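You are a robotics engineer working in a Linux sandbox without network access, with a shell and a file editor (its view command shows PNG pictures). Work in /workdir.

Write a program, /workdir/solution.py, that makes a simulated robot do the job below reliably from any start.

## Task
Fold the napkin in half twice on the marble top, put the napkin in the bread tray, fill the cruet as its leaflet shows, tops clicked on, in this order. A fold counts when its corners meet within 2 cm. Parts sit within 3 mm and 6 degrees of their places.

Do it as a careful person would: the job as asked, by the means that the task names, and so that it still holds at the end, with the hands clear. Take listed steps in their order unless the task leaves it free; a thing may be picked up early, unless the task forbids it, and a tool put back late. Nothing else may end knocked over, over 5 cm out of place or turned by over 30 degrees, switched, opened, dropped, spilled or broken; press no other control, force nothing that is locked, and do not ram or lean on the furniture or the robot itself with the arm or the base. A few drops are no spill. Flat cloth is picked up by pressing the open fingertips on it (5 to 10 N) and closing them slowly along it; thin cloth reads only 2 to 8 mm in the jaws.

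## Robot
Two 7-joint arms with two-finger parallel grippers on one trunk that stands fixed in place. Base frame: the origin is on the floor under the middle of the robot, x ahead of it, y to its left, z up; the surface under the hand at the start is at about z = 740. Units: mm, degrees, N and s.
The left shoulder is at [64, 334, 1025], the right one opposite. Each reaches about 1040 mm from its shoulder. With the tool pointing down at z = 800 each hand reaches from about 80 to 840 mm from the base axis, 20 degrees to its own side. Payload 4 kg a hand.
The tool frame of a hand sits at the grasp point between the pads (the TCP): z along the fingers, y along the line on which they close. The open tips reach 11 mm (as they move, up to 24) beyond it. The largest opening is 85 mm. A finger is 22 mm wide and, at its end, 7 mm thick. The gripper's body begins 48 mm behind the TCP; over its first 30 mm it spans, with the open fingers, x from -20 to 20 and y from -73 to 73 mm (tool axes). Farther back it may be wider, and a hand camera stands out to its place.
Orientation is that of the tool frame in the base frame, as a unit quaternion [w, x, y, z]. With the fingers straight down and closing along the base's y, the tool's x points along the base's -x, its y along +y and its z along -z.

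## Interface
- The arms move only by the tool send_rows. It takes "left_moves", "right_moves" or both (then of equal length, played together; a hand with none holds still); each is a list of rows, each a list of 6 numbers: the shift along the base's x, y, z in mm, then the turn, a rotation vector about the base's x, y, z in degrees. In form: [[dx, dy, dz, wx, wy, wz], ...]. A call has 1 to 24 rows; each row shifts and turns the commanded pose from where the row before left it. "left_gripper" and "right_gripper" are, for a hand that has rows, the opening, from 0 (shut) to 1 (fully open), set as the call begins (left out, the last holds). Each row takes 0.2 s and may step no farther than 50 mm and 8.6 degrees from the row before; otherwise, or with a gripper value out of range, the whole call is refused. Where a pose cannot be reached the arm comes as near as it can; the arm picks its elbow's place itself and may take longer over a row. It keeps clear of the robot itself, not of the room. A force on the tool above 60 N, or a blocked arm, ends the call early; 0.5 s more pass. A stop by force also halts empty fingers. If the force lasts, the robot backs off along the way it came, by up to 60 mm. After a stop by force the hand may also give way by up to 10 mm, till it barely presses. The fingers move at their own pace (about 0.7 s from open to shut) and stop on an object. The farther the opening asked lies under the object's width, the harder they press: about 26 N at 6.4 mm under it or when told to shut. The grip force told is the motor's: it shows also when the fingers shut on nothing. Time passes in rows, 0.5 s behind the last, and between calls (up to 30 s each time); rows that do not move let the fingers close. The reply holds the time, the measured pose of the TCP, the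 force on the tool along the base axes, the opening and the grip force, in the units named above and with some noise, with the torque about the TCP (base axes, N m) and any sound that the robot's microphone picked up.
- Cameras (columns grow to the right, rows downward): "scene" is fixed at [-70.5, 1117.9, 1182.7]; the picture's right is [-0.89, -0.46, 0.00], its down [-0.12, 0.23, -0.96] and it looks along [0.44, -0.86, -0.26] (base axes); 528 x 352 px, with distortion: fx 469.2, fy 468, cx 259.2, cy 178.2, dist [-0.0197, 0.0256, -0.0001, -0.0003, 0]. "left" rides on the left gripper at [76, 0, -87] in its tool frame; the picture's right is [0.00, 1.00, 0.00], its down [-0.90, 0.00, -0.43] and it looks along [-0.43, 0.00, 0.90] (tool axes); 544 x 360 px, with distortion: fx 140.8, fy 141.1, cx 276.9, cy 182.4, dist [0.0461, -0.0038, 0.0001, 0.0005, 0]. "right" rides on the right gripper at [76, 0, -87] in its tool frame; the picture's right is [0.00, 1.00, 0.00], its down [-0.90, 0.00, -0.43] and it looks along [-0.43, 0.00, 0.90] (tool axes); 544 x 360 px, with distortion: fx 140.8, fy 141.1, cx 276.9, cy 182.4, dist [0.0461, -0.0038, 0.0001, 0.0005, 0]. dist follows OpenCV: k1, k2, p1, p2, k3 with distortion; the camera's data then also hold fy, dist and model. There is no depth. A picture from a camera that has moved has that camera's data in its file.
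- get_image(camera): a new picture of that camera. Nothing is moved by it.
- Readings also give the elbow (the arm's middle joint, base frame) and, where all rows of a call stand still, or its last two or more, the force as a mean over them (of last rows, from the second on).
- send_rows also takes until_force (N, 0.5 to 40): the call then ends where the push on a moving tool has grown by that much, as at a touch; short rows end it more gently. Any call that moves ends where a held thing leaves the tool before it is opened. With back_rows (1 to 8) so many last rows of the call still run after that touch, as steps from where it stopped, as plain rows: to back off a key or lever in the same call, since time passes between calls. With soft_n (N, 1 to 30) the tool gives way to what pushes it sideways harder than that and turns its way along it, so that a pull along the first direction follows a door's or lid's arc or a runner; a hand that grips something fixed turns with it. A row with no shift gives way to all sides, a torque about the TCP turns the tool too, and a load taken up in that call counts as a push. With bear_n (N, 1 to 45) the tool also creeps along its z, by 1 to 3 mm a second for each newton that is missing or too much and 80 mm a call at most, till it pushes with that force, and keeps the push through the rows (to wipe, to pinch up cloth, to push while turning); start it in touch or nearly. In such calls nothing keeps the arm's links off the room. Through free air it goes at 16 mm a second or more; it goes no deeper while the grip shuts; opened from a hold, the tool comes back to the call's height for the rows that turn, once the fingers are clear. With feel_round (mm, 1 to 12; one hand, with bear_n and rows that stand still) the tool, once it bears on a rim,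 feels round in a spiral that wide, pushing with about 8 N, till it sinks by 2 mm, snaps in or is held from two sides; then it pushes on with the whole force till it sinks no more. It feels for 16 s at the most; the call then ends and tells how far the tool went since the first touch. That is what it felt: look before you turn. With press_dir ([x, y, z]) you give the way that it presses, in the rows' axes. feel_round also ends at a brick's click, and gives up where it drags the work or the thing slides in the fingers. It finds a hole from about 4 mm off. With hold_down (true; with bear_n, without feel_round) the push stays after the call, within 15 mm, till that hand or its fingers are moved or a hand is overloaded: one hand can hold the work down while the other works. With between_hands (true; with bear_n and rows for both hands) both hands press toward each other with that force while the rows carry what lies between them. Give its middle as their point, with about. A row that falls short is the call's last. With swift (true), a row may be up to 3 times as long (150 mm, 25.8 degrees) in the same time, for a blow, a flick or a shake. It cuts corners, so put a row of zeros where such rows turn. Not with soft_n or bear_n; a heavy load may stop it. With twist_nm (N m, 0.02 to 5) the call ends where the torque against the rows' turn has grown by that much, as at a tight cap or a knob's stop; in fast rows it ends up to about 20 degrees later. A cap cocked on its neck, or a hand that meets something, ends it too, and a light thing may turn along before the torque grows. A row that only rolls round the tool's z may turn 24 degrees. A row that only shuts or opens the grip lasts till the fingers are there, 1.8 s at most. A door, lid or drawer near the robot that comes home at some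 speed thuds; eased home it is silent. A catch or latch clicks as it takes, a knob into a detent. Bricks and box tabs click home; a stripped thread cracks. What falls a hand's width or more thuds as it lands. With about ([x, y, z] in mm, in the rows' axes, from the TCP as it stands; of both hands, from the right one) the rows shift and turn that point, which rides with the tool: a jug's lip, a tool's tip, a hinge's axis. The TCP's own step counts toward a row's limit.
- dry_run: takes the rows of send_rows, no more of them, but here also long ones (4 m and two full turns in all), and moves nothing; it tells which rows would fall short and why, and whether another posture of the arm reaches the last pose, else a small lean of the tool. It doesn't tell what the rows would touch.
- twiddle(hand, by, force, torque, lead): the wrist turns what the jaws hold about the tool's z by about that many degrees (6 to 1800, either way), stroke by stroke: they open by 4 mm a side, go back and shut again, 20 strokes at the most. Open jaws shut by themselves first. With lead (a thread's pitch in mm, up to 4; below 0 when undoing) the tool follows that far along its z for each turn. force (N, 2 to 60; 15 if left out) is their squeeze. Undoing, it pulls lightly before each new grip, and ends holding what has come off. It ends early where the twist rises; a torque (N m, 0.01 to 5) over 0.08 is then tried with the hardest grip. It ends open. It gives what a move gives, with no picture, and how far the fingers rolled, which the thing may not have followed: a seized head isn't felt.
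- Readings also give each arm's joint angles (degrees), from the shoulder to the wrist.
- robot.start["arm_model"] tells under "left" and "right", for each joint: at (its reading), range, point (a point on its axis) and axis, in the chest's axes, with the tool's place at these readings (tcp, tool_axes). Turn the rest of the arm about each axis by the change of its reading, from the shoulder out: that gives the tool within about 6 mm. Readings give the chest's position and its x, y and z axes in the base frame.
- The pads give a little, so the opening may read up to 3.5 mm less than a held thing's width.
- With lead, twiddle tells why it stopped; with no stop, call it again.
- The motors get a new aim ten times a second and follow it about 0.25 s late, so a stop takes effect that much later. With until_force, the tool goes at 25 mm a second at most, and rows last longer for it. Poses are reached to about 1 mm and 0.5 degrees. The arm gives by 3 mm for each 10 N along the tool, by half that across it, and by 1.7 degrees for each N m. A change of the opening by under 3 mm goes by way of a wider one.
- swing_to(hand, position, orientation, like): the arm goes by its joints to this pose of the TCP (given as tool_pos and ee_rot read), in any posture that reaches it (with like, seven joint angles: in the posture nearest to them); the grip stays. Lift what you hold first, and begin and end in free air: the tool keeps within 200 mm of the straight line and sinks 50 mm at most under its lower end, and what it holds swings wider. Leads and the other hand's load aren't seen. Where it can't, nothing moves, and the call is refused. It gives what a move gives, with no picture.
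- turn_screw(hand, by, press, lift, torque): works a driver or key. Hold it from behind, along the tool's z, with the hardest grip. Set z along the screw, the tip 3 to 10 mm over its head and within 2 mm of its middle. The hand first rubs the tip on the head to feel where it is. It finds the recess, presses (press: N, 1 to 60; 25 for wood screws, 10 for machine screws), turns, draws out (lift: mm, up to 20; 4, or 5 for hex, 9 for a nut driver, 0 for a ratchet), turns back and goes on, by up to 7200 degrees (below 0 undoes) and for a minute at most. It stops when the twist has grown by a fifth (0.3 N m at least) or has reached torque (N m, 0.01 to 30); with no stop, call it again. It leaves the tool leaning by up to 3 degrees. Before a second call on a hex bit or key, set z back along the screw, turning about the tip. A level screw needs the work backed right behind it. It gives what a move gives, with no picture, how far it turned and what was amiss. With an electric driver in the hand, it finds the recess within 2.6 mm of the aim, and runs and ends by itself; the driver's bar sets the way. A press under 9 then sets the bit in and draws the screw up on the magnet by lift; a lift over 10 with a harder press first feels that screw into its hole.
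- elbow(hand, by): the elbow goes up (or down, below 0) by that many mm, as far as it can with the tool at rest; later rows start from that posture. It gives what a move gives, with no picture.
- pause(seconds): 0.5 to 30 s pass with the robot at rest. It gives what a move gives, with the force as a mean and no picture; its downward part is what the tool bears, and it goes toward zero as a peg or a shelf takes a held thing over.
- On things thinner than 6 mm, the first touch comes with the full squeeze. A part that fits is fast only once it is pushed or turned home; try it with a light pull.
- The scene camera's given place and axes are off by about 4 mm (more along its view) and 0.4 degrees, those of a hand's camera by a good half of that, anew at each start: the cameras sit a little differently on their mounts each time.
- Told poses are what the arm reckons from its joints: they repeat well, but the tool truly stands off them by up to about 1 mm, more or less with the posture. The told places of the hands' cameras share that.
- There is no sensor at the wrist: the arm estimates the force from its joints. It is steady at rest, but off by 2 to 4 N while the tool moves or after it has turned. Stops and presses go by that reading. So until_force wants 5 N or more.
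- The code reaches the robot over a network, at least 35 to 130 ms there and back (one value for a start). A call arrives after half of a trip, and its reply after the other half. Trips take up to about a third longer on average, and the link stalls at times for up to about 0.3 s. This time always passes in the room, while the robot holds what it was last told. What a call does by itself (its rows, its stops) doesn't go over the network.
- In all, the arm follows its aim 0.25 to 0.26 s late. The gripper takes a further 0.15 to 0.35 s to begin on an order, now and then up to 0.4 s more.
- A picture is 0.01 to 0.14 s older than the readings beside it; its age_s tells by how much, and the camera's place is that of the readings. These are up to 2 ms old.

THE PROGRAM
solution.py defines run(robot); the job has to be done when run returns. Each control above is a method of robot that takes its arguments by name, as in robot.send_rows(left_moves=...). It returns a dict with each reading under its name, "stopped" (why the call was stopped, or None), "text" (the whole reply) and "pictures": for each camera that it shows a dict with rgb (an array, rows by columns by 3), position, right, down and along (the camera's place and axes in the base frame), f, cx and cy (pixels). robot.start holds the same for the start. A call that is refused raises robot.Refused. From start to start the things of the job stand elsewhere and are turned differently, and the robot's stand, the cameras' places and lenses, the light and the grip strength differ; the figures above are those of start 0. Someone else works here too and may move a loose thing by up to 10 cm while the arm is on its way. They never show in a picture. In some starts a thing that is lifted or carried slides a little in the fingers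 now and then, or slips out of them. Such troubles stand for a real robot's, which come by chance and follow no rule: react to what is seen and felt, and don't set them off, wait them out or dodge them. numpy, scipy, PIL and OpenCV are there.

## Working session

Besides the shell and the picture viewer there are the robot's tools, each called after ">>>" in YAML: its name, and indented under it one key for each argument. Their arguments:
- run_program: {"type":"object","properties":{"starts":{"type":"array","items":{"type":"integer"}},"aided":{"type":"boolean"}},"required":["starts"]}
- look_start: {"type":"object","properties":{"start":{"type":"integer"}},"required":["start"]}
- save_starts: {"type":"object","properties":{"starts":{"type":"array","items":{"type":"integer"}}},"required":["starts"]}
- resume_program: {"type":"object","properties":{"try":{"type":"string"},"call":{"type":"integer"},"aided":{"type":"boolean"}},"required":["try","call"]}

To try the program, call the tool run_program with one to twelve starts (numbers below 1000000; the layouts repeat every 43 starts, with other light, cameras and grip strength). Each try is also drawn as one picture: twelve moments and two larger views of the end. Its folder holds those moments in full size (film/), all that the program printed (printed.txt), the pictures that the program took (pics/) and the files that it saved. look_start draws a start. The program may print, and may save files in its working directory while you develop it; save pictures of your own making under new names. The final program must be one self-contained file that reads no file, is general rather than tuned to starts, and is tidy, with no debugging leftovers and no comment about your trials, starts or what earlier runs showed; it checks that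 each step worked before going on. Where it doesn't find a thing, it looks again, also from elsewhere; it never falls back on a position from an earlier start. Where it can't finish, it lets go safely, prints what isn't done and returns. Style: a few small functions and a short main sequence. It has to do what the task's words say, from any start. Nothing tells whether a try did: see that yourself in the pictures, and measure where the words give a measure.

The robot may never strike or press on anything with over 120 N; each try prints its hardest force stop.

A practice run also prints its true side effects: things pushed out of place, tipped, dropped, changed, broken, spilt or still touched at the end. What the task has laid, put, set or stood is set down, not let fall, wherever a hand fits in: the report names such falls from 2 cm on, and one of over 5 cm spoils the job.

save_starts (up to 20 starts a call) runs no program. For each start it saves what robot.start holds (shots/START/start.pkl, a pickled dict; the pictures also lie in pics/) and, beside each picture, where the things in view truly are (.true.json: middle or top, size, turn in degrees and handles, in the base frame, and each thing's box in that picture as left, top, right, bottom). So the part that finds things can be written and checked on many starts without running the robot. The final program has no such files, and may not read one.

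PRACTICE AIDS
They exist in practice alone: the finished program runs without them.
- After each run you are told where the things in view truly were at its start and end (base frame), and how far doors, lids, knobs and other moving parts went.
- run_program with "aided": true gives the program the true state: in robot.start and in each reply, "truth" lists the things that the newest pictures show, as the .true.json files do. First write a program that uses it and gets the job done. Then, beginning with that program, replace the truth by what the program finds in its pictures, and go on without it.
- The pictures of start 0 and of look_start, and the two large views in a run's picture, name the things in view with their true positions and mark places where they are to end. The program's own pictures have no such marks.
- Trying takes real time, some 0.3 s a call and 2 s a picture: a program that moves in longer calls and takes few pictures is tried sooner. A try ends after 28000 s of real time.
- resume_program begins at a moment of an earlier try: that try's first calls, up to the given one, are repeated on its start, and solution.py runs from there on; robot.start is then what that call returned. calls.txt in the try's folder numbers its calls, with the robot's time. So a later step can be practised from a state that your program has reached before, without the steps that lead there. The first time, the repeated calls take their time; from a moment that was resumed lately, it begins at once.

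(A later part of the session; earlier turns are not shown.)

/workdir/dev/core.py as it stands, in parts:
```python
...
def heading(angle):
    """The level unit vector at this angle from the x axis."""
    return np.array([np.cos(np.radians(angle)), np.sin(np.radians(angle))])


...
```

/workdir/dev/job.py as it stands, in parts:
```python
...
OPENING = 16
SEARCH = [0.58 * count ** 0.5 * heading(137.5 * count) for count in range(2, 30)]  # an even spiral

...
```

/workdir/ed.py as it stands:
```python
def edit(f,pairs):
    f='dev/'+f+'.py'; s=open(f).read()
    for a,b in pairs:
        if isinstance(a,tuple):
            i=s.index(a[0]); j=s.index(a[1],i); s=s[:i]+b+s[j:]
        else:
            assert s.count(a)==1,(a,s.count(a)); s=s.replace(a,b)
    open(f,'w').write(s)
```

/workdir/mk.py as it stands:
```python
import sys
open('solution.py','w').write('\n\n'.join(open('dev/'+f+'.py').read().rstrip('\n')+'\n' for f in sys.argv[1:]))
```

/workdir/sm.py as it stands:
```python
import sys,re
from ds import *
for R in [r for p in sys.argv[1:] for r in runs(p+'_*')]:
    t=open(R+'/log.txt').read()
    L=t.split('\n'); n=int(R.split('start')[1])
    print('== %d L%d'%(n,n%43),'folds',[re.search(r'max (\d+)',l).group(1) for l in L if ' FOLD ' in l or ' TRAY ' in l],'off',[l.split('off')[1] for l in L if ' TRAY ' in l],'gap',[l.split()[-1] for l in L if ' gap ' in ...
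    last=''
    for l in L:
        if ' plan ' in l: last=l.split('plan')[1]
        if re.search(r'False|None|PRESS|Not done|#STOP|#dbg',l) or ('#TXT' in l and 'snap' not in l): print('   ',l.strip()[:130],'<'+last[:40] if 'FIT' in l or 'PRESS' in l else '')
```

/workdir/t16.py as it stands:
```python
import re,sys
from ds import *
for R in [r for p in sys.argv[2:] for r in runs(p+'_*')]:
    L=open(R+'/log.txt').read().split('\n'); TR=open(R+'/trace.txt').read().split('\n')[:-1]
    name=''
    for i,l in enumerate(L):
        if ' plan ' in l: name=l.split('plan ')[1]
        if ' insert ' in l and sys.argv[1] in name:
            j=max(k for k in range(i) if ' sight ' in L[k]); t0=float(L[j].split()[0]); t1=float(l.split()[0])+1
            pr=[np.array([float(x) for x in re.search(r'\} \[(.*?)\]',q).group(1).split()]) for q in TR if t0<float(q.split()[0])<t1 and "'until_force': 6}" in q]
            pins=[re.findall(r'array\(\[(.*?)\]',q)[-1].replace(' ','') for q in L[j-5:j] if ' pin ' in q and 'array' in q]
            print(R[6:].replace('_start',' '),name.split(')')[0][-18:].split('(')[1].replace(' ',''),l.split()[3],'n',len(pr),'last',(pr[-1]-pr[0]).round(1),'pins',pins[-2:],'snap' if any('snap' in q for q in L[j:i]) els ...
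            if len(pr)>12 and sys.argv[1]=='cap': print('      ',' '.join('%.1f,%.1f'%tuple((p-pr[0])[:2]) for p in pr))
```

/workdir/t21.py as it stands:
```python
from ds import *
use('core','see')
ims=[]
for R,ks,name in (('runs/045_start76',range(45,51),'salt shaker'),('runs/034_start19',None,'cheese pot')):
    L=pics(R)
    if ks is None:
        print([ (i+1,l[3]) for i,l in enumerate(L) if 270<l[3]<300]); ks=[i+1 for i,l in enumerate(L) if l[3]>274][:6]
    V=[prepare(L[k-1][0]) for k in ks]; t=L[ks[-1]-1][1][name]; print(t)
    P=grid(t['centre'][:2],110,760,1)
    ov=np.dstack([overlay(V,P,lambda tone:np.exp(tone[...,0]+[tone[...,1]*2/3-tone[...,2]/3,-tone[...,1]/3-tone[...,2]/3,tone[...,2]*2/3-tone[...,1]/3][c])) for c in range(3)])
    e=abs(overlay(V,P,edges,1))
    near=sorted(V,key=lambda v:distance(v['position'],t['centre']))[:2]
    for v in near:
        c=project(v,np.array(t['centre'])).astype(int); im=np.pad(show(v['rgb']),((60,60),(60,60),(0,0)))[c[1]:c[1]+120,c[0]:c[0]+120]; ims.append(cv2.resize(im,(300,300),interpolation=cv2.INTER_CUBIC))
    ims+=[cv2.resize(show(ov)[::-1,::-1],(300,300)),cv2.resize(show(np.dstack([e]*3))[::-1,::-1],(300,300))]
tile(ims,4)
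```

View /workdir/v/a.png

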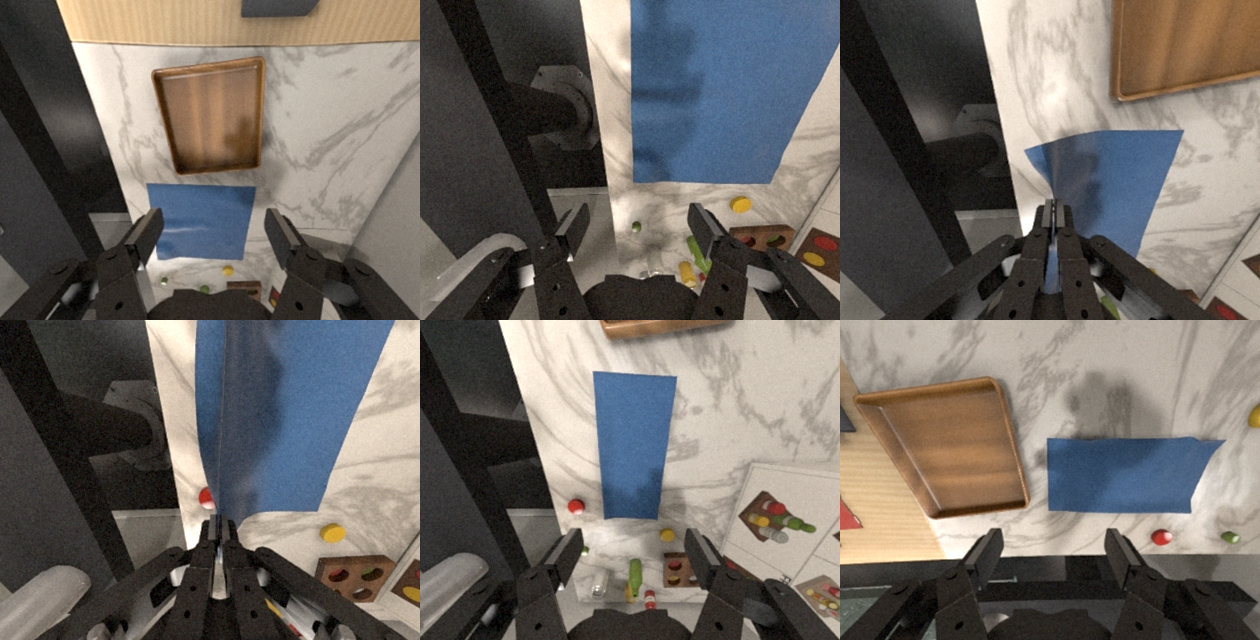

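```bash
cd /workdir && sed -i 's/c=project(v,np.array(t\[.centre.\])).astype(int)/c=np.clip(project(v,np.array(t["centre"])).astype(int),0,[543,359])/' t21.py && sed -i "s/near=sorted(V,key=lambda v:distance(v\['position'\],t\['centre'\]))/near=sorted(V,key=lambda v:np.linalg.norm(project(v,np.array(t['centre']))-[272,110]))/" t21.py && python3 t21.py
```

```text
{'name': 'salt shaker', 'centre': [493.0, -411.0, 760.0], 'size': [40.0, 40.0, 70.0], 'yaw': 46.0, 'tilt': 90, 'foot_top_z': [733.0, 787.0]}
[(49, 278.8), (50, 280.3), (51, 281.9), (52, 283.8), (53, 285.5), (54, 287.8), (55, 293.1), (56, 295.4), (57, 296.9), (58, 299.4)]
{'name': 'cheese pot', 'centre': [489.0, -448.0, 760.0], 'size': [40.0, 40.0, 54.0], 'yaw': 46.0, 'tilt': 90, 'foot_top_z': [734.0, 786.0]}
```

View /workdir/v/a.png

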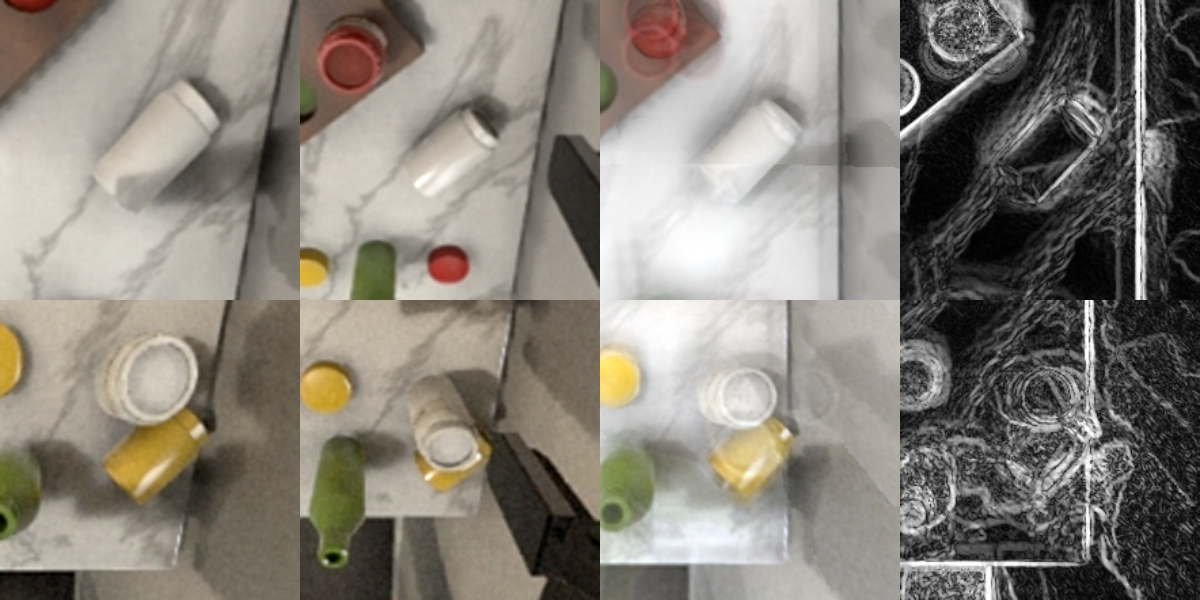

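```bash
cd /workdir && python3 - <<'E'
from ed import *
edit('job',[('SEARCH = [0.58 * count ** 0.5 * heading(137.5 * count) for count in range(2, 30)]  # an even spiral',
'SEARCH = [side * 0.58 * count ** 0.5 * heading(137.5 * count) for side in (1, -1) for count in range(2, 30)]  # spirals')])
E
python3 mk.py core see job dbg
```

```text
(no output)
```

>>> run_program:
  starts: [437,438,439,440,441,442,443,444,445,446,447,448]
  aided: true

```text
start 437: the program ran to its end; ended at 464 s after 296 calls; force stops 0; side effects: none; picture: runs/048_start437/film.png
truly, at the start (base frame, mm): napkin middle [508.0, -53.0, 741.0], its own corners [[350.0, 79.0, 741.0], [369.0, -204.0, 741.0], [667.0, -191.0, 741.0], [645.0, 104.0, 741.0]], 99% lying open; marble top top [593.0, -115.0, 740.0], turned -90.0 degrees; tray top [506.0, 230.0, 745.0], turned -119.0 degrees; cruet stand middle [560.0, -343.0, 751.0], turned -94.0 degrees; oil bottle middle [457.0, -517.0, 791.0], turned 46.0 degrees; salt shaker middle [420.0, -352.0, 775.0], turned -30.0 degrees; chilli pot middle [323.0, -352.0, 767.0], turned -125.0 degrees; cheese pot middle [594.0, -489.0, 767.0], turned -147.0 degrees; bottle cap middle [352.0, -414.0, 748.0], turned 175.0 degrees; shaker top middle [315.0, -238.0, 749.0], turned 23.0 degrees; chilli pot lid middle [363.0, -486.0, 747.0], turned -3.0 degrees; cheese pot lid middle [413.0, -425.0, 747.0], turned -86.0 degrees; bread tray middle [506.0, 230.0, 757.0], turned -119.0 degrees; cruet leaflet middle [807.0, -314.0, 873.0], turned -91.0 degrees
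truly, at the end (base frame, mm): napkin middle [529.0, 269.0, 748.0], its own corners [[559.0, 174.0, 747.0], [559.0, 176.0, 746.0], [560.0, 176.0, 746.0], [559.0, 177.0, 750.0]], 25% lying open; marble top top [593.0, -115.0, 740.0], turned -90.0 degrees; tray top [523.0, 261.0, 745.0], turned -118.0 degrees; cruet stand middle [560.0, -343.0, 751.0], turned -94.0 degrees; oil bottle middle [594.0, -311.0, 797.0], turned 48.0 degrees; salt shaker middle [590.0, -377.0, 781.0], turned -62.0 degrees; chilli pot middle [528.0, -307.0, 773.0], turned -63.0 degrees; cheese pot middle [525.0, -372.0, 773.0], turned -145.0 degrees; bottle cap middle [594.0, -311.0, 845.0], turned -167.0 degrees; shaker top middle [590.0, -377.0, 817.0], turned -59.0 degrees; chilli pot lid middle [528.0, -307.0, 799.0], turned 27.0 degrees; cheese pot lid middle [525.0, -372.0, 799.0], turned -76.0 degrees; label middle [538.0, 448.0, 816.0], turned -90.0 degrees; bread tray middle [523.0, 261.0, 757.0], turned -118.0 degrees; label feeder middle [591.0, 448.0, 777.0], turned -90.0 degrees; cruet leaflet middle [807.0, -314.0, 873.0], turned -91.0 degrees
truly, parts that move: mailer right inner wall turns from 90 (shut) to 0 (open) degrees: 0 at the start, 0 to 0 on the way, 0 at the end

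start 438: the program ran to its end; ended at 504 s after 314 calls; force stops 0; side effects: none; picture: runs/048_start438/film.png
truly, at the start (base frame, mm): napkin middle [675.0, -24.0, 741.0], its own corners [[504.0, 90.0, 741.0], [553.0, -189.0, 741.0], [847.0, -146.0, 741.0], [795.0, 147.0, 741.0]], 100% lying open; marble top top [743.0, -65.0, 740.0], turned -90.0 degrees; tray top [561.0, 279.0, 745.0], turned -83.0 degrees; cruet stand middle [740.0, -348.0, 751.0], turned -96.0 degrees; oil bottle middle [629.0, -300.0, 791.0], turned -177.0 degrees; salt shaker middle [535.0, -279.0, 775.0], turned 16.0 degrees; chilli pot middle [458.0, -504.0, 767.0], turned 64.0 degrees; cheese pot middle [593.0, -365.0, 767.0], turned 114.0 degrees; bottle cap middle [528.0, -446.0, 748.0], turned 57.0 degrees; shaker top middle [485.0, -373.0, 749.0], turned -124.0 degrees; chilli pot lid middle [438.0, -292.0, 747.0], turned 13.0 degrees; cheese pot lid middle [757.0, -214.0, 747.0], turned 158.0 degrees; bread tray middle [561.0, 279.0, 757.0], turned -83.0 degrees
truly, at the end (base frame, mm): napkin middle [558.0, 282.0, 748.0], its own corners [[631.0, 213.0, 753.0], [630.0, 217.0, 747.0], [630.0, 218.0, 746.0], [629.0, 219.0, 757.0]], 25% lying open; marble top top [743.0, -65.0, 740.0], turned -90.0 degrees; tray top [561.0, 279.0, 745.0], turned -83.0 degrees; cruet stand middle [740.0, -348.0, 751.0], turned -96.0 degrees; oil bottle middle [777.0, -317.0, 797.0], turned 21.0 degrees; salt shaker middle [769.0, -384.0, 781.0], turned 81.0 degrees; chilli pot middle [709.0, -310.0, 773.0], turned -72.0 degrees; cheese pot middle [703.0, -377.0, 773.0], turned 114.0 degrees; bottle cap middle [777.0, -317.0, 845.0], turned -109.0 degrees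; shaker top middle [769.0, -384.0, 817.0], turned 67.0 degrees; chilli pot lid middle [709.0, -310.0, 799.0], turned 23.0 degrees; cheese pot lid middle [703.0, -377.0, 799.0], turned 49.0 degrees; bread tray middle [561.0, 279.0, 757.0], turned -83.0 degrees; label middle [688.0, 498.0, 816.0], turned -90.0 degrees; mailer right inner wall middle [555.0, 574.0, 741.0], turned to 0.0 degrees (shut 90.0, open 0.0); label feeder middle [741.0, 498.0, 777.0], turned -90.0 degrees
truly, parts that move: mailer right inner wall turns from 90 (shut) to 0 (open) degrees: 0 at the start, 0 to 0 on the way, 0 at the end; mailer right wall top turns from 90 (shut) to 0 (open) degrees: 0 at the start, 0 to 0 on the way, 0 at the end; mailer right lid wing turns from 90 (shut) to 0 (open) degrees: 0 at the start, 0 to 0 on the way, 0 at the end; mailer right front ear turns from 90 (shut) to 0 (open) degrees: -0 at the start, -0 to -0 on the way, -0 at the end

start 439: the program ran to its end; ended at 412 s after 275 calls; force stops 0; side effects: none; picture: runs/048_start439/film.png
truly, at the start (base frame, mm): napkin middle [631.0, -32.0, 741.0], its own corners [[476.0, 102.0, 741.0], [489.0, -180.0, 741.0], [787.0, -175.0, 741.0], [772.0, 123.0, 741.0]], 100% lying open; marble top top [693.0, -65.0, 740.0], turned -90.0 degrees; tray top [629.0, 274.0, 745.0], turned -69.0 degrees; cruet stand middle [702.0, -422.0, 751.0], turned 91.0 degrees; oil bottle middle [407.0, -145.0, 791.0], turned -72.0 degrees; salt shaker middle [484.0, -372.0, 775.0], turned 116.0 degrees; chilli pot middle [621.0, -254.0, 767.0], turned 156.0 degrees; cheese pot middle [440.0, -474.0, 767.0], turned -8.0 degrees; bottle cap middle [554.0, -227.0, 748.0], turned 93.0 degrees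; shaker top middle [441.0, -301.0, 749.0], turned 59.0 degrees; chilli pot lid middle [499.0, -228.0, 747.0], turned -102.0 degrees; cheese pot lid middle [515.0, -458.0, 747.0], turned 81.0 degrees
truly, at the end (base frame, mm): napkin middle [648.0, 270.0, 748.0], its own corners [[624.0, 172.0, 748.0], [629.0, 175.0, 747.0], [630.0, 174.0, 746.0], [627.0, 173.0, 751.0]], 26% lying open; marble top top [693.0, -65.0, 740.0], turned -90.0 degrees; tray top [629.0, 274.0, 745.0], turned -69.0 degrees; cruet stand middle [702.0, -422.0, 751.0], turned 91.0 degrees; oil bottle middle [407.0, -145.0, 791.0], turned -72.0 degrees; salt shaker middle [484.0, -372.0, 775.0], turned 116.0 degrees; chilli pot middle [503.0, -280.0, 760.0], turned 37.0 degrees; cheese pot middle [735.0, -388.0, 773.0], turned 53.0 degrees; bottle cap middle [554.0, -227.0, 748.0], turned 93.0 degrees; shaker top middle [441.0, -301.0, 749.0], turned 59.0 degrees; chilli pot lid middle [496.0, -222.0, 747.0], turned -101.0 degrees; cheese pot lid middle [515.0, -458.0, 747.0], turned 81.0 degrees; bread tray middle [629.0, 274.0, 757.0], turned -69.0 degrees; label middle [638.0, 498.0, 816.0], turned -90.0 degrees; mailer right inner wall middle [505.0, 574.0, 741.0], turned to 0.0 degrees (shut 90.0, open 0.0); label feeder middle [691.0, 498.0, 777.0], turned -90.0 degrees
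truly, parts that move: mailer right inner wall turns from 90 (shut) to 0 (open) degrees: 0 at the start, 0 to 0 on the way, 0 at the end

start 440: the program ran to its end; ended at 479 s after 308 calls; force stops 0; side effects: none; picture: runs/048_start440/film.png
truly, at the start (base frame, mm): napkin middle [515.0, -90.0, 741.0], its own corners [[356.0, 40.0, 741.0], [377.0, -241.0, 741.0], [675.0, -227.0, 741.0], [651.0, 70.0, 741.0]], 99% lying open; marble top top [592.0, -115.0, 740.0], turned -90.0 degrees; tray top [483.0, 247.0, 745.0], turned -98.0 degrees; cruet stand middle [599.0, -355.0, 751.0], turned 164.0 degrees; oil bottle middle [558.0, -490.0, 791.0], turned 64.0 degrees; salt shaker middle [442.0, -397.0, 775.0], turned -146.0 degrees; chilli pot middle [412.0, -271.0, 767.0], turned 20.0 degrees; cheese pot middle [365.0, -356.0, 767.0], turned -97.0 degrees; bottle cap middle [329.0, -272.0, 748.0], turned 165.0 degrees; shaker top middle [364.0, -470.0, 749.0], turned -58.0 degrees; chilli pot lid middle [295.0, -546.0, 747.0], turned 134.0 degrees; cheese pot lid middle [462.0, -534.0, 747.0], turned 67.0 degrees; cruet leaflet middle [812.0, -240.0, 873.0], turned -92.0 degrees; bread tray middle [483.0, 247.0, 757.0], turned -98.0 degrees
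truly, at the end (base frame, mm): napkin middle [486.0, 254.0, 749.0], its own corners [[544.0, 172.0, 747.0], [541.0, 175.0, 746.0], [542.0, 176.0, 746.0], [541.0, 172.0, 751.0]], 25% lying open; marble top top [592.0, -115.0, 740.0], turned -90.0 degrees; tray top [483.0, 247.0, 745.0], turned -98.0 degrees; cruet stand middle [600.0, -355.0, 751.0], turned 164.0 degrees; oil bottle middle [624.0, -396.0, 797.0], turned 66.0 degrees; salt shaker middle [559.0, -377.0, 781.0], turned -127.0 degrees; chilli pot middle [642.0, -332.0, 773.0], turned 5.0 degrees; cheese pot middle [578.0, -314.0, 773.0], turned -85.0 degrees; bottle cap middle [624.0, -396.0, 845.0], turned 160.0 degrees; shaker top middle [559.0, -377.0, 817.0], turned -57.0 degrees; chilli pot lid middle [642.0, -332.0, 799.0], turned 77.0 degrees; cheese pot lid middle [578.0, -314.0, 799.0], turned 96.0 degrees; label middle [538.0, 448.0, 816.0], turned -90.0 degrees; bread tray middle [483.0, 247.0, 757.0], turned -98.0 degrees; label feeder middle [591.0, 448.0, 777.0], turned -90.0 degrees; mailer right inner wall middle [406.0, 524.0, 741.0], turned to 0.0 degrees (shut 90.0, open 0.0)
truly, parts that move: mailer right inner wall turns from 90 (shut) to 0 (open) degrees: 0 at the start, 0 to 0 on the way, 0 at the end; mailer right wall top turns from 90 (shut) to 0 (open) degrees: 0 at the start, 0 to 0 on the way, 0 at the end

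start 441: the program ran to its end; ended at 611 s after 388 calls; force stops 0; side effects: none; picture: runs/048_start441/film.png
truly, at the start (base frame, mm): napkin middle [590.0, 31.0, 741.0], its own corners [[420.0, 146.0, 741.0], [468.0, -133.0, 741.0], [762.0, -89.0, 741.0], [714.0, 194.0, 745.0]], 99% lying open; marble top top [643.0, -15.0, 740.0], turned -90.0 degrees; tray top [674.0, 303.0, 745.0], turned -101.0 degrees; cruet stand middle [631.0, -387.0, 751.0], turned -13.0 degrees; oil bottle middle [690.0, -260.0, 791.0], turned -57.0 degrees; salt shaker middle [422.0, -224.0, 775.0], turned 70.0 degrees; chilli pot middle [650.0, -178.0, 767.0], turned 164.0 degrees; cheese pot middle [430.0, -368.0, 767.0], turned -114.0 degrees; bottle cap middle [344.0, -261.0, 748.0], turned 121.0 degrees; shaker top middle [455.0, -304.0, 749.0], turned 90.0 degrees; chilli pot lid middle [368.0, -448.0, 747.0], turned 22.0 degrees; cheese pot lid middle [561.0, -230.0, 747.0], turned 157.0 degrees
truly, at the end (base frame, mm): napkin middle [688.0, 350.0, 748.0], its own corners [[604.0, 292.0, 748.0], [605.0, 295.0, 747.0], [608.0, 298.0, 746.0], [609.0, 289.0, 751.0]], 25% lying open; marble top top [643.0, -15.0, 740.0], turned -90.0 degrees; tray top [682.0, 340.0, 745.0], turned -100.0 degrees; cruet stand middle [631.0, -387.0, 751.0], turned -13.0 degrees; oil bottle middle [606.0, -349.0, 797.0], turned -60.0 degrees; salt shaker middle [672.0, -362.0, 781.0], turned 91.0 degrees; chilli pot middle [593.0, -412.0, 773.0], turned 116.0 degrees; cheese pot middle [658.0, -426.0, 773.0], turned -108.0 degrees; bottle cap middle [606.0, -349.0, 845.0], turned 120.0 degrees; shaker top middle [672.0, -362.0, 817.0], turned 93.0 degrees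; chilli pot lid middle [593.0, -412.0, 799.0], turned 39.0 degrees; cheese pot lid middle [658.0, -426.0, 799.0], turned 162.0 degrees; label middle [588.0, 548.0, 816.0], turned -90.0 degrees; bread tray middle [682.0, 340.0, 757.0], turned -100.0 degrees; label feeder middle [641.0, 548.0, 777.0], turned -90.0 degrees; mailer right inner wall middle [455.0, 624.0, 741.0], turned to 0.0 degrees (shut 90.0, open 0.0)
truly, parts that move: mailer right inner wall turns from 90 (shut) to 0 (open) degrees: 0 at the start, 0 to 0 on the way, 0 at the end; mailer right lid wing turns from 90 (shut) to 0 (open) degrees: 0 at the start, 0 to 0 on the way, 0 at the end

start 442: the program ran to its end; ended at 621 s after 419 calls; force stops 0; side effects: none; picture: runs/048_start442/film.png
truly, at the start (base frame, mm): napkin middle [584.0, 28.0, 741.0], its own corners [[422.0, 154.0, 741.0], [450.0, -128.0, 741.0], [747.0, -106.0, 741.0], [717.0, 190.0, 741.0]], 100% lying open; marble top top [643.0, -15.0, 740.0], turned -90.0 degrees; tray top [472.0, 288.0, 745.0], turned -91.0 degrees; cruet stand middle [663.0, -267.0, 751.0], turned -14.0 degrees; oil bottle middle [393.0, -352.0, 791.0], turned -79.0 degrees; salt shaker middle [521.0, -200.0, 775.0], turned -160.0 degrees; chilli pot middle [535.0, -280.0, 767.0], turned 5.0 degrees; cheese pot middle [639.0, -399.0, 767.0], turned -161.0 degrees; bottle cap middle [574.0, -426.0, 748.0], turned -95.0 degrees; shaker top middle [517.0, -370.0, 749.0], turned 91.0 degrees; chilli pot lid middle [395.0, -216.0, 747.0], turned 146.0 degrees; cheese pot lid middle [439.0, -438.0, 747.0], turned -14.0 degrees; bread tray middle [472.0, 288.0, 757.0], turned -91.0 degrees; cruet leaflet middle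 [875.0, -191.0, 873.0], turned -90.0 degrees
truly, at the end (base frame, mm): napkin middle [483.0, 323.0, 748.0], its own corners [[560.0, 259.0, 748.0], [559.0, 261.0, 747.0], [560.0, 261.0, 746.0], [561.0, 263.0, 751.0]], 26% lying open; marble top top [643.0, -15.0, 740.0], turned -90.0 degrees; tray top [471.0, 311.0, 745.0], turned -92.0 degrees; cruet stand middle [663.0, -267.0, 751.0], turned -14.0 degrees; oil bottle middle [640.0, -227.0, 797.0], turned -81.0 degrees; salt shaker middle [703.0, -243.0, 781.0], turned -138.0 degrees; chilli pot middle [624.0, -290.0, 773.0], turned -32.0 degrees; cheese pot middle [689.0, -306.0, 773.0], turned -163.0 degrees; bottle cap middle [640.0, -227.0, 845.0], turned -65.0 degrees; shaker top middle [703.0, -243.0, 817.0], turned 88.0 degrees; chilli pot lid middle [624.0, -290.0, 799.0], turned 151.0 degrees; cheese pot lid middle [689.0, -306.0, 799.0], turned -160.0 degrees; bread tray middle [471.0, 311.0, 757.0], turned -92.0 degrees; label middle [588.0, 548.0, 816.0], turned -90.0 degrees; label feeder middle [641.0, 548.0, 777.0], turned -90.0 degrees; mailer right inner wall middle [455.0, 624.0, 741.0], turned to 0.0 degrees (shut 90.0, open 0.0)
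truly, parts that move: mailer right inner wall turns from 90 (shut) to 0 (open) degrees: 0 at the start, 0 to 0 on the way, 0 at the end

start 443: the program ran to its end; ended at 480 s after 301 calls; force stops 0; side effects: none; picture: runs/048_start443/film.png
truly, at the start (base frame, mm): napkin middle [524.0, 17.0, 741.0], its own corners [[341.0, 110.0, 741.0], [421.0, -161.0, 741.0], [709.0, -84.0, 741.0], [623.0, 201.0, 741.0]], 100% lying open; marble top top [643.0, -15.0, 740.0], turned -90.0 degrees; tray top [444.0, 313.0, 745.0], turned -75.0 degrees; cruet stand middle [646.0, -365.0, 751.0], turned 5.0 degrees; oil bottle middle [364.0, -427.0, 791.0], turned -60.0 degrees; salt shaker middle [448.0, -194.0, 775.0], turned 168.0 degrees; chilli pot middle [363.0, -299.0, 767.0], turned 158.0 degrees; cheese pot middle [518.0, -401.0, 767.0], turned 84.0 degrees; bottle cap middle [546.0, -244.0, 748.0], turned 82.0 degrees; shaker top middle [368.0, -188.0, 749.0], turned -110.0 degrees; chilli pot lid middle [441.0, -324.0, 747.0], turned 161.0 degrees; cheese pot lid middle [648.0, -230.0, 747.0], turned 38.0 degrees; bread tray middle [444.0, 313.0, 757.0], turned -75.0 degrees
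truly, at the end (base frame, mm): napkin middle [442.0, 313.0, 748.0], its own corners [[524.0, 254.0, 748.0], [521.0, 258.0, 747.0], [521.0, 259.0, 746.0], [525.0, 255.0, 751.0]], 25% lying open; marble top top [643.0, -15.0, 740.0], turned -90.0 degrees; tray top [444.0, 313.0, 745.0], turned -75.0 degrees; cruet stand middle [646.0, -365.0, 751.0], turned 5.0 degrees; oil bottle middle [611.0, -335.0, 797.0], turned 7.0 degrees; salt shaker middle [677.0, -331.0, 781.0], turned -152.0 degrees; chilli pot middle [616.0, -403.0, 773.0], turned 155.0 degrees; cheese pot middle [683.0, -395.0, 773.0], turned 82.0 degrees; bottle cap middle [611.0, -335.0, 845.0], turned 81.0 degrees; shaker top middle [677.0, -331.0, 817.0], turned -180.0 degrees; chilli pot lid middle [616.0, -403.0, 799.0], turned 178.0 degrees; cheese pot lid middle [683.0, -395.0, 799.0], turned -49.0 degrees; bread tray middle [444.0, 313.0, 757.0], turned -75.0 degrees; label feeder middle [641.0, 548.0, 777.0], turned -90.0 degrees
truly, parts that move: mailer right inner wall turns from 90 (shut) to 0 (open) degrees: 0 at the start, 0 to 0 on the way, 0 at the end; mailer right wall top turns from 90 (shut) to 0 (open) degrees: 0 at the start, 0 to 0 on the way, 0 at the end

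start 444: the program ran to its end; ended at 568 s after 354 calls; force stops 0; side effects: none; picture: runs/048_start444/film.png
truly, at the start (base frame, mm): napkin middle [665.0, 11.0, 741.0], its own corners [[505.0, 141.0, 741.0], [527.0, -141.0, 741.0], [825.0, -127.0, 741.0], [801.0, 170.0, 741.0]], 99% lying open; marble top top [743.0, -15.0, 740.0], turned -90.0 degrees; tray top [699.0, 308.0, 745.0], turned -87.0 degrees; cruet stand middle [749.0, -252.0, 751.0], turned -112.0 degrees; oil bottle middle [616.0, -276.0, 791.0], turned -42.0 degrees; salt shaker middle [543.0, -317.0, 775.0], turned 47.0 degrees; chilli pot middle [449.0, -136.0, 767.0], turned -114.0 degrees; cheese pot middle [570.0, -430.0, 767.0], turned -119.0 degrees; bottle cap middle [544.0, -247.0, 748.0], turned 76.0 degrees; shaker top middle [551.0, -187.0, 749.0], turned -127.0 degrees; chilli pot lid middle [684.0, -380.0, 747.0], turned -76.0 degrees; cheese pot lid middle [461.0, -368.0, 747.0], turned 100.0 degrees
truly, at the end (base frame, mm): napkin middle [700.0, 310.0, 748.0], its own corners [[633.0, 235.0, 748.0], [634.0, 238.0, 747.0], [633.0, 237.0, 746.0], [634.0, 234.0, 750.0]], 25% lying open; marble top top [743.0, -15.0, 740.0], turned -90.0 degrees; tray top [699.0, 308.0, 745.0], turned -87.0 degrees; cruet stand middle [749.0, -252.0, 751.0], turned -112.0 degrees; oil bottle middle [793.0, -234.0, 797.0], turned -52.0 degrees; salt shaker middle [768.0, -296.0, 781.0], turned -176.0 degrees; chilli pot middle [732.0, -209.0, 773.0], turned -113.0 degrees; cheese pot middle [708.0, -271.0, 773.0], turned -148.0 degrees; bottle cap middle [793.0, -234.0, 845.0], turned 53.0 degrees; shaker top middle [768.0, -296.0, 817.0], turned 70.0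 degrees; chilli pot lid middle [732.0, -209.0, 799.0], turned -77.0 degrees; cheese pot lid middle [708.0, -271.0, 799.0], turned 96.0 degrees; bread tray middle [699.0, 308.0, 757.0], turned -87.0 degrees; label middle [688.0, 548.0, 816.0], turned -90.0 degrees; mailer right inner wall middle [555.0, 624.0, 741.0], turned to 0.0 degrees (shut 90.0, open 0.0); label feeder middle [741.0, 548.0, 777.0], turned -90.0 degrees
truly, parts that move: mailer right inner wall turns from 90 (shut) to 0 (open) degrees: 0 at the start, 0 to 0 on the way, 0 at the end

start 445: the program ran to its end; ended at 518 s after 326 calls; force stops 0; side effects: none; picture: runs/048_start445/film.png
truly, at the start (base frame, mm): napkin middle [690.0, 1.0, 741.0], its own corners [[515.0, 109.0, 741.0], [574.0, -167.0, 740.0], [867.0, -114.0, 741.0], [804.0, 177.0, 741.0]], 100% lying open; marble top top [743.0, -15.0, 740.0], turned -90.0 degrees; tray top [767.0, 311.0, 745.0], turned -80.0 degrees; cruet stand middle [754.0, -255.0, 751.0], turned -79.0 degrees; oil bottle middle [527.0, -356.0, 791.0], turned -154.0 degrees; salt shaker middle [561.0, -178.0, 775.0], turned -76.0 degrees; chilli pot middle [450.0, -399.0, 767.0], turned 175.0 degrees; cheese pot middle [623.0, -327.0, 767.0], turned 153.0 degrees; bottle cap middle [494.0, -280.0, 748.0], turned 78.0 degrees; shaker top middle [558.0, -246.0, 749.0], turned -76.0 degrees; chilli pot lid middle [611.0, -424.0, 747.0], turned -40.0 degrees; cheese pot lid middle [522.0, -437.0, 747.0], turned 82.0 degrees
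truly, at the end (base frame, mm): napkin middle [782.0, 308.0, 748.0], its own corners [[730.0, 221.0, 748.0], [732.0, 225.0, 747.0], [733.0, 225.0, 746.0], [733.0, 220.0, 750.0]], 25% lying open; marble top top [743.0, -15.0, 740.0], turned -90.0 degrees; tray top [767.0, 311.0, 745.0], turned -80.0 degrees; cruet stand middle [754.0, -255.0, 751.0], turned -79.0 degrees; oil bottle middle [781.0, -217.0, 797.0], turned 159.0 degrees; salt shaker middle [791.0, -280.0, 781.0], turned -94.0 degrees; chilli pot middle [715.0, -230.0, 773.0], turned -172.0 degrees; cheese pot middle [729.0, -295.0, 773.0], turned 151.0 degrees; bottle cap middle [781.0, -217.0, 845.0], turned 46.0 degrees; shaker top middle [791.0, -280.0, 817.0], turned -72.0 degrees; chilli pot lid middle [715.0, -230.0, 799.0], turned -17.0 degrees; cheese pot lid middle [729.0, -295.0, 799.0], turned -132.0 degrees; label middle [688.0, 548.0, 816.0], turned -90.0 degrees; bread tray middle [767.0, 311.0, 757.0], turned -80.0 degrees; mailer right inner wall middle [555.0, 624.0, 741.0], turned to 0.0 degrees (shut 90.0, open 0.0); label feeder middle [741.0, 548.0, 777.0], turned -90.0 degrees
truly, parts that move: mailer right inner wall turns from 90 (shut) to 0 (open) degrees: 0 at the start, 0 to 0 on the way, 0 at the end; mailer right lid wing turns from 90 (shut) to 0 (open) degrees: 0 at the start, 0 to 0 on the way, 0 at the end

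start 446: the program ran to its end; ended at 491 s after 300 calls; force stops 0; side effects: none; picture: runs/048_start446/film.png
truly, at the start (base frame, mm): napkin middle [540.0, 40.0, 741.0], its own corners [[378.0, 167.0, 741.0], [406.0, -115.0, 741.0], [703.0, -94.0, 741.0], [675.0, 194.0, 741.0]], 99% lying open; marble top top [643.0, -15.0, 740.0], turned -90.0 degrees; tray top [610.0, 327.0, 745.0], turned -119.0 degrees; cruet stand middle [649.0, -234.0, 751.0], turned 125.0 degrees; oil bottle middle [509.0, -340.0, 791.0], turned 13.0 degrees; salt shaker middle [716.0, -452.0, 775.0], turned 43.0 degrees; chilli pot middle [441.0, -367.0, 767.0], turned -79.0 degrees; cheese pot middle [362.0, -353.0, 767.0], turned -81.0 degrees; bottle cap middle [732.0, -378.0, 748.0], turned 52.0 degrees; shaker top middle [381.0, -188.0, 749.0], turned 22.0 degrees; chilli pot lid middle [508.0, -276.0, 747.0], turned 173.0 degrees; cheese pot lid middle [461.0, -433.0, 747.0], turned -9.0 degrees; bread tray middle [610.0, 327.0, 757.0], turned -119.0 degrees
truly, at the end (base frame, mm): napkin middle [647.0, 358.0, 748.0], its own corners [[680.0, 262.0, 748.0], [690.0, 269.0, 748.0], [691.0, 270.0, 747.0], [679.0, 267.0, 754.0]], 27% lying open; marble top top [643.0, -15.0, 740.0], turned -90.0 degrees; tray top [629.0, 354.0, 745.0], turned -118.0 degrees; cruet stand middle [649.0, -234.0, 751.0], turned 125.0 degrees; oil bottle middle [641.0, -280.0, 797.0], turned 69.0 degrees; salt shaker middle [601.0, -226.0, 781.0], turned -16.0 degrees; chilli pot middle [695.0, -241.0, 773.0], turned -160.0 degrees; cheese pot middle [657.0, -187.0, 773.0], turned -84.0 degrees; bottle cap middle [641.0, -280.0, 845.0], turned 45.0 degrees;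 shaker top middle [601.0, -226.0, 817.0], turned 74.0 degrees; chilli pot lid middle [695.0, -241.0, 799.0], turned 140.0 degrees; cheese pot lid middle [657.0, -187.0, 799.0], turned -112.0 degrees; bread tray middle [629.0, 354.0, 757.0], turned -118.0 degrees; label middle [588.0, 548.0, 816.0], turned -90.0 degrees; label feeder middle [641.0, 548.0, 777.0], turned -90.0 degrees; mailer right inner wall middle [456.0, 624.0, 741.0], turned to 0.0 degrees (shut 90.0, open 0.0)
truly, parts that move: mailer right inner wall turns from 90 (shut) to 0 (open) degrees: 0 at the start, 0 to 0 on the way, 0 at the end; mailer right lid wing turns from 90 (shut) to 0 (open) degrees: 0 at the start, 0 to 0 on the way, 0 at the end

start 447: the program ran to its end; ended at 487 s after 305 calls; force stops 0; side effects: none; picture: runs/048_start447/film.png
truly, at the start (base frame, mm): napkin middle [547.0, -10.0, 741.0], its own corners [[383.0, 115.0, 741.0], [415.0, -166.0, 741.0], [711.0, -141.0, 741.0], [678.0, 154.0, 741.0]], 100% lying open; marble top top [593.0, -65.0, 740.0], turned -90.0 degrees; tray top [439.0, 256.0, 745.0], turned -107.0 degrees; cruet stand middle [624.0, -325.0, 751.0], turned -64.0 degrees; oil bottle middle [322.0, -316.0, 791.0], turned -174.0 degrees; salt shaker middle [318.0, -171.0, 775.0], turned 158.0 degrees; chilli pot middle [487.0, -466.0, 767.0], turned 29.0 degrees; cheese pot middle [409.0, -494.0, 767.0], turned 83.0 degrees; bottle cap middle [603.0, -457.0, 748.0], turned 99.0 degrees; shaker top middle [344.0, -418.0, 749.0], turned -139.0 degrees; chilli pot lid middle [440.0, -327.0, 747.0], turned -24.0 degrees; cheese pot lid middle [442.0, -232.0, 747.0], turned -57.0 degrees; bread tray middle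 [439.0, 256.0, 757.0], turned -107.0 degrees; cruet leaflet middle [829.0, -250.0, 873.0], turned -90.0 degrees
truly, at the end (base frame, mm): napkin middle [454.0, 300.0, 748.0], its own corners [[503.0, 212.0, 750.0], [503.0, 215.0, 746.0], [504.0, 216.0, 746.0], [505.0, 216.0, 753.0]], 25% lying open; marble top top [593.0, -65.0, 740.0], turned -90.0 degrees; tray top [450.0, 290.0, 745.0], turned -106.0 degrees; cruet stand middle [624.0, -325.0, 751.0], turned -64.0 degrees; oil bottle middle [640.0, -281.0, 797.0], turned -138.0 degrees; salt shaker middle [668.0, -341.0, 781.0], turned 159.0 degrees; chilli pot middle [581.0, -309.0, 773.0], turned 74.0 degrees; cheese pot middle [608.0, -369.0, 773.0], turned 10.0 degrees; bottle cap middle [640.0, -281.0, 845.0], turned 131.0 degrees; shaker top middle [668.0, -341.0, 817.0], turned 172.0 degrees; chilli pot lid middle [581.0, -309.0, 799.0], turned 12.0 degrees; cheese pot lid middle [608.0, -369.0, 799.0], turned -106.0 degrees; bread tray middle [450.0, 290.0, 757.0], turned -106.0 degrees; label middle [538.0, 498.0, 816.0], turned -90.0 degrees; label feeder middle [591.0, 498.0, 777.0], turned -90.0 degrees; mailer right inner wall middle [405.0, 574.0, 741.0], turned to 0.0 degrees (shut 90.0, open 0.0)
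truly, parts that move: mailer right inner wall turns from 90 (shut) to 0 (open) degrees: 0 at the start, 0 to 0 on the way, 0 at the end; mailer back wall turns from 90 (shut) to 0 (open) degrees: -0 at the start, -0 to -0 on the way, -0 at the end

start 448: the program ran to its end; ended at 594 s after 385 calls; force stops 0; side effects: none; picture: runs/048_start448/film.png
truly, at the start (base frame, mm): napkin middle [508.0, -15.0, 741.0], its own corners [[355.0, 123.0, 741.0], [364.0, -160.0, 741.0], [662.0, -159.0, 741.0], [651.0, 138.0, 741.0]], 100% lying open; marble top top [593.0, -65.0, 740.0], turned -90.0 degrees; tray top [469.0, 261.0, 745.0], turned -115.0 degrees; cruet stand middle [576.0, -332.0, 751.0], turned -89.0 degrees; oil bottle middle [655.0, -215.0, 791.0], turned 61.0 degrees; salt shaker middle [428.0, -245.0, 775.0], turned 160.0 degrees; chilli pot middle [522.0, -216.0, 767.0], turned -163.0 degrees; cheese pot middle [449.0, -446.0, 767.0], turned -169.0 degrees; bottle cap middle [372.0, -444.0, 748.0], turned 6.0 degrees; shaker top middle [308.0, -335.0, 749.0], turned -108.0 degrees; chilli pot lid middle [301.0, -430.0, 747.0], turned 34.0 degrees; cheese pot lid middle [558.0, -461.0, 747.0], turned -40.0 degrees; cruet leaflet middle [811.0, -286.0, 873.0], turned -92.0 degrees
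truly, at the end (base frame, mm): napkin middle [495.0, 302.0, 748.0], its own corners [[538.0, 211.0, 749.0], [535.0, 212.0, 747.0], [536.0, 214.0, 746.0], [541.0, 214.0, 751.0]], 25% lying open; marble top top [593.0, -65.0, 740.0], turned -90.0 degrees; tray top [484.0, 294.0, 745.0], turned -116.0 degrees; cruet stand middle [576.0, -332.0, 751.0], turned -89.0 degrees; oil bottle middle [609.0, -298.0, 797.0], turned 84.0 degrees; salt shaker middle [610.0, -364.0, 781.0], turned 138.0 degrees; chilli pot middle [544.0, -300.0, 773.0], turned -85.0 degrees; cheese pot middle [543.0, -365.0, 773.0], turned 170.0 degrees; bottle cap middle [609.0, -298.0, 845.0], turned 25.0 degrees; shaker top middle [610.0, -364.0, 817.0], turned -91.0 degrees; chilli pot lid middle [544.0, -300.0, 799.0], turned 56.0 degrees; cheese pot lid middle [543.0, -365.0, 799.0], turned -24.0 degrees; bread tray middle [484.0, 294.0, 757.0], turned -116.0 degrees; label middle [538.0, 498.0, 816.0], turned -90.0 degrees; label feeder middle [591.0, 498.0, 777.0], turned -90.0 degrees; mailer right inner wall middle [405.0, 574.0, 741.0], turned to 0.0 degrees (shut 90.0, open 0.0)
truly, parts that move: mailer right inner wall turns from 90 (shut) to 0 (open) degrees: 0 at the start, 0 to 0 on the way, 0 at the end
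```

```bash
cd /workdir && python3 sm.py 048 | grep -v "tool went" | cut -c1-200; python3 t16.py lid 048 | awk '{print $2,$4,$6}' | tr '\n' ';'; echo; grep -n "plan chilli pot " -A16 runs/048_start439/log.txt | cut -c1-180
```

```text
== 437 L7 folds ['4', '7', '4'] off [' [6. 8.]'] gap ['0', '31'] pins 3 snaps 4 surveys 3
== 438 L8 folds ['5', '18', '11'] off [' [-3.  3.]'] gap ['70'] pins 3 snaps 4 surveys 4
    pin salt shaker 0.08 None 
    279 p44 pick None 56.0 true [ -9.   57.6 108. ] 0 
    282 p44 FIT salt shaker False < salt shaker (-8, -148, -49) room 23 13
== 439 L9 folds ['5', '9', '6'] off [' [19. -4.]'] gap ['34'] pins 3 snaps 0 surveys 10
    #STOP 319.8 in row 2 (right hand): the held thing left the tool; the commanded pose is now the measured one [563.8, -330.6, 872.4] 
    323 p50 FIT chilli pot False < chilli pot (0, -149, -150) room 47 5
    Not done: filling the cruet (the chilli pot is not in its place) 
== 440 L10 folds ['4', '5', '6'] off [' [3. 7.]'] gap ['75'] pins 3 snaps 4 surveys 4
    pin shaker top 0.18 None 
    402 p55 pick None 56.8 true [ 84.9 -48.   49.5] 0 
    407 p55 FIT shaker top False < shaker top (0, -154, -150) room 21 16
== 441 L11 folds ['10', '13', '10'] off [' [ 6. 10.]'] gap ['1', '1', '35'] pins 4 snaps 4 surveys 4
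== 442 L12 folds ['4', '7', '5'] off [' [12. 12.]'] gap ['13', '36'] pins 3 snaps 4 surveys 3
== 443 L13 folds ['5', '9', '7'] off [' [-2.  0.]'] gap ['61'] pins 3 snaps 4 surveys 3
== 444 L14 folds ['3', '6', '5'] off [' [1. 2.]'] gap ['46'] pins 3 snaps 4 surveys 4
== 445 L15 folds ['6', '5', '6'] off [' [15. -3.]'] gap ['41'] pins 3 snaps 4 surveys 4
== 446 L16 folds ['3', '10', '14'] off [' [18.  4.]'] gap ['1', '21'] pins 3 snaps 4 surveys 3
== 447 L17 folds ['9', '9', '7'] off [' [ 4. 10.]'] gap ['1', '34'] pins 3 snaps 4 surveys 3
== 448 L18 folds ['5', '10', '7'] off [' [11.  8.]'] gap ['-3', '30'] pins 3 snaps 4 surveys 6
    pin chilli pot 0.00 None 
    74 p16 pick None 56.0 true [59.8 36.7 85.8] 0 
437 True 2;437 True 2;438 True 1;438 True 1;440 True 1;440 True 3;441 True 11;441 True 1;442 True 6;442 True 6;443 True 2;443 True 1;444 True 1;444 True 1;445 True 1;445 True 1;446 True 1;446 True 1;447 True 1;447 True 3;448 True 2;448 True 1;
6: 72 p14 plan chilli pot (0, -151, -149) room 28 47
7-     pin chilli pot 0.50 (array([-0.9, -1. ]), array([0.1, 0. ]))
8-     pin chilli pot 0.53 (array([ 1.3, -0.9]), array([ 1.3, -0.8]))
9- 87 p16 pick [-0.7 -0.  40.7] 39.5 true [-1.  -0.3 41.1] 0
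10- 97 p16 lower True 9 [-0.7  0.1  0.8] [-1.7, -0.4, -0.9] true [-1.7  0.1 41.5] 0
11-102 p16 LEFT chilli pot [561.0, -330.0, 767.0] [740.0, 794.0] 0
12-111 p22 survey ['1.1', '1.1', '1.0', '1.6', '1.1', '1.0', '1.8', '0.7'] stand 0.7
13-122 p23 overview right sides [294.2 278.3 293.3 291.5] turn 2.4
14-128 p24 overview left sides [295.  278.7 294.4 291. ] turn 2.5
15-128 p24 cal [-2.51, 2.45, 0.71, -0.15, -0.11, 0.03] nan 0
16-134 p26 tray [1.5 0. ] 1.0
17-134 p26 gap 34
18-161 p28 pinch True [1.9, 1.9]
19-178 p30 FOLD pull 50 [[5, -3, 0], [-1, 1, 3]] max 5 753.0 0.51
20-183 p32 overview left sides [146.3 292.6 144.  293.3] turn 2.3
21-198 p33 pinch True [3.4]
22-212 p34 FOLD pull 0 [[-1, 1, 1], [2, -4, 3], [1, 0, 9]] max 9 758.0 0.26
--
40:305 p48 plan chilli pot (0, -149, -150) room 47 5
41-     pin chilli pot 0.52 (array([-0.6, -0.7]), array([ 0.4, -0.2]))
42-     pin chilli pot 0.56 (array([ 0.4, -0.1]), array([ 0.8, -0.4]))
43-  #STOP 319.8 in row 2 (right hand): the held thing left the tool; the commanded pose is now the measured one [563.8, -330.6, 872.4]
44-319 p50 pick [ 0.  -0.  41.1] 0.0 true [-27.3 -74.6 139.2] 90
45-323 p50 LEFT chilli pot [503.0, -280.0, 760.0] [734.0, 786.0] 90
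46-323 p50 FIT chilli pot False
47-333 p56 survey ['chilli pot', '1.0', '1.6', '0.7', '1.0', '1.8', '0.7'] stand 0.7
48-347 p62 survey ['chilli pot', '1.0', '1.6', '1.1', '1.0', '0.5', '0.7'] stand 0.7
49-360 p68 survey ['chilli pot', '1.0', '1.6', '1.1', '1.0', '1.0', '0.7'] stand 0.7
50-376 p74 survey ['chilli pot', '1.0', '1.6', '1.1', '1.0', '1.0', '0.7'] stand 0.7
51-393 p80 survey ['chilli pot', '1.0', '1.6', '1.1', '1.0', '1.0', '0.7'] stand 0.7
52-407 p86 survey ['chilli pot', '1.0', '1.6', '1.1', '1.0', '1.8', '0.7'] stand 0.7
53-Not done: filling the cruet (the chilli pot is not in its place)
```

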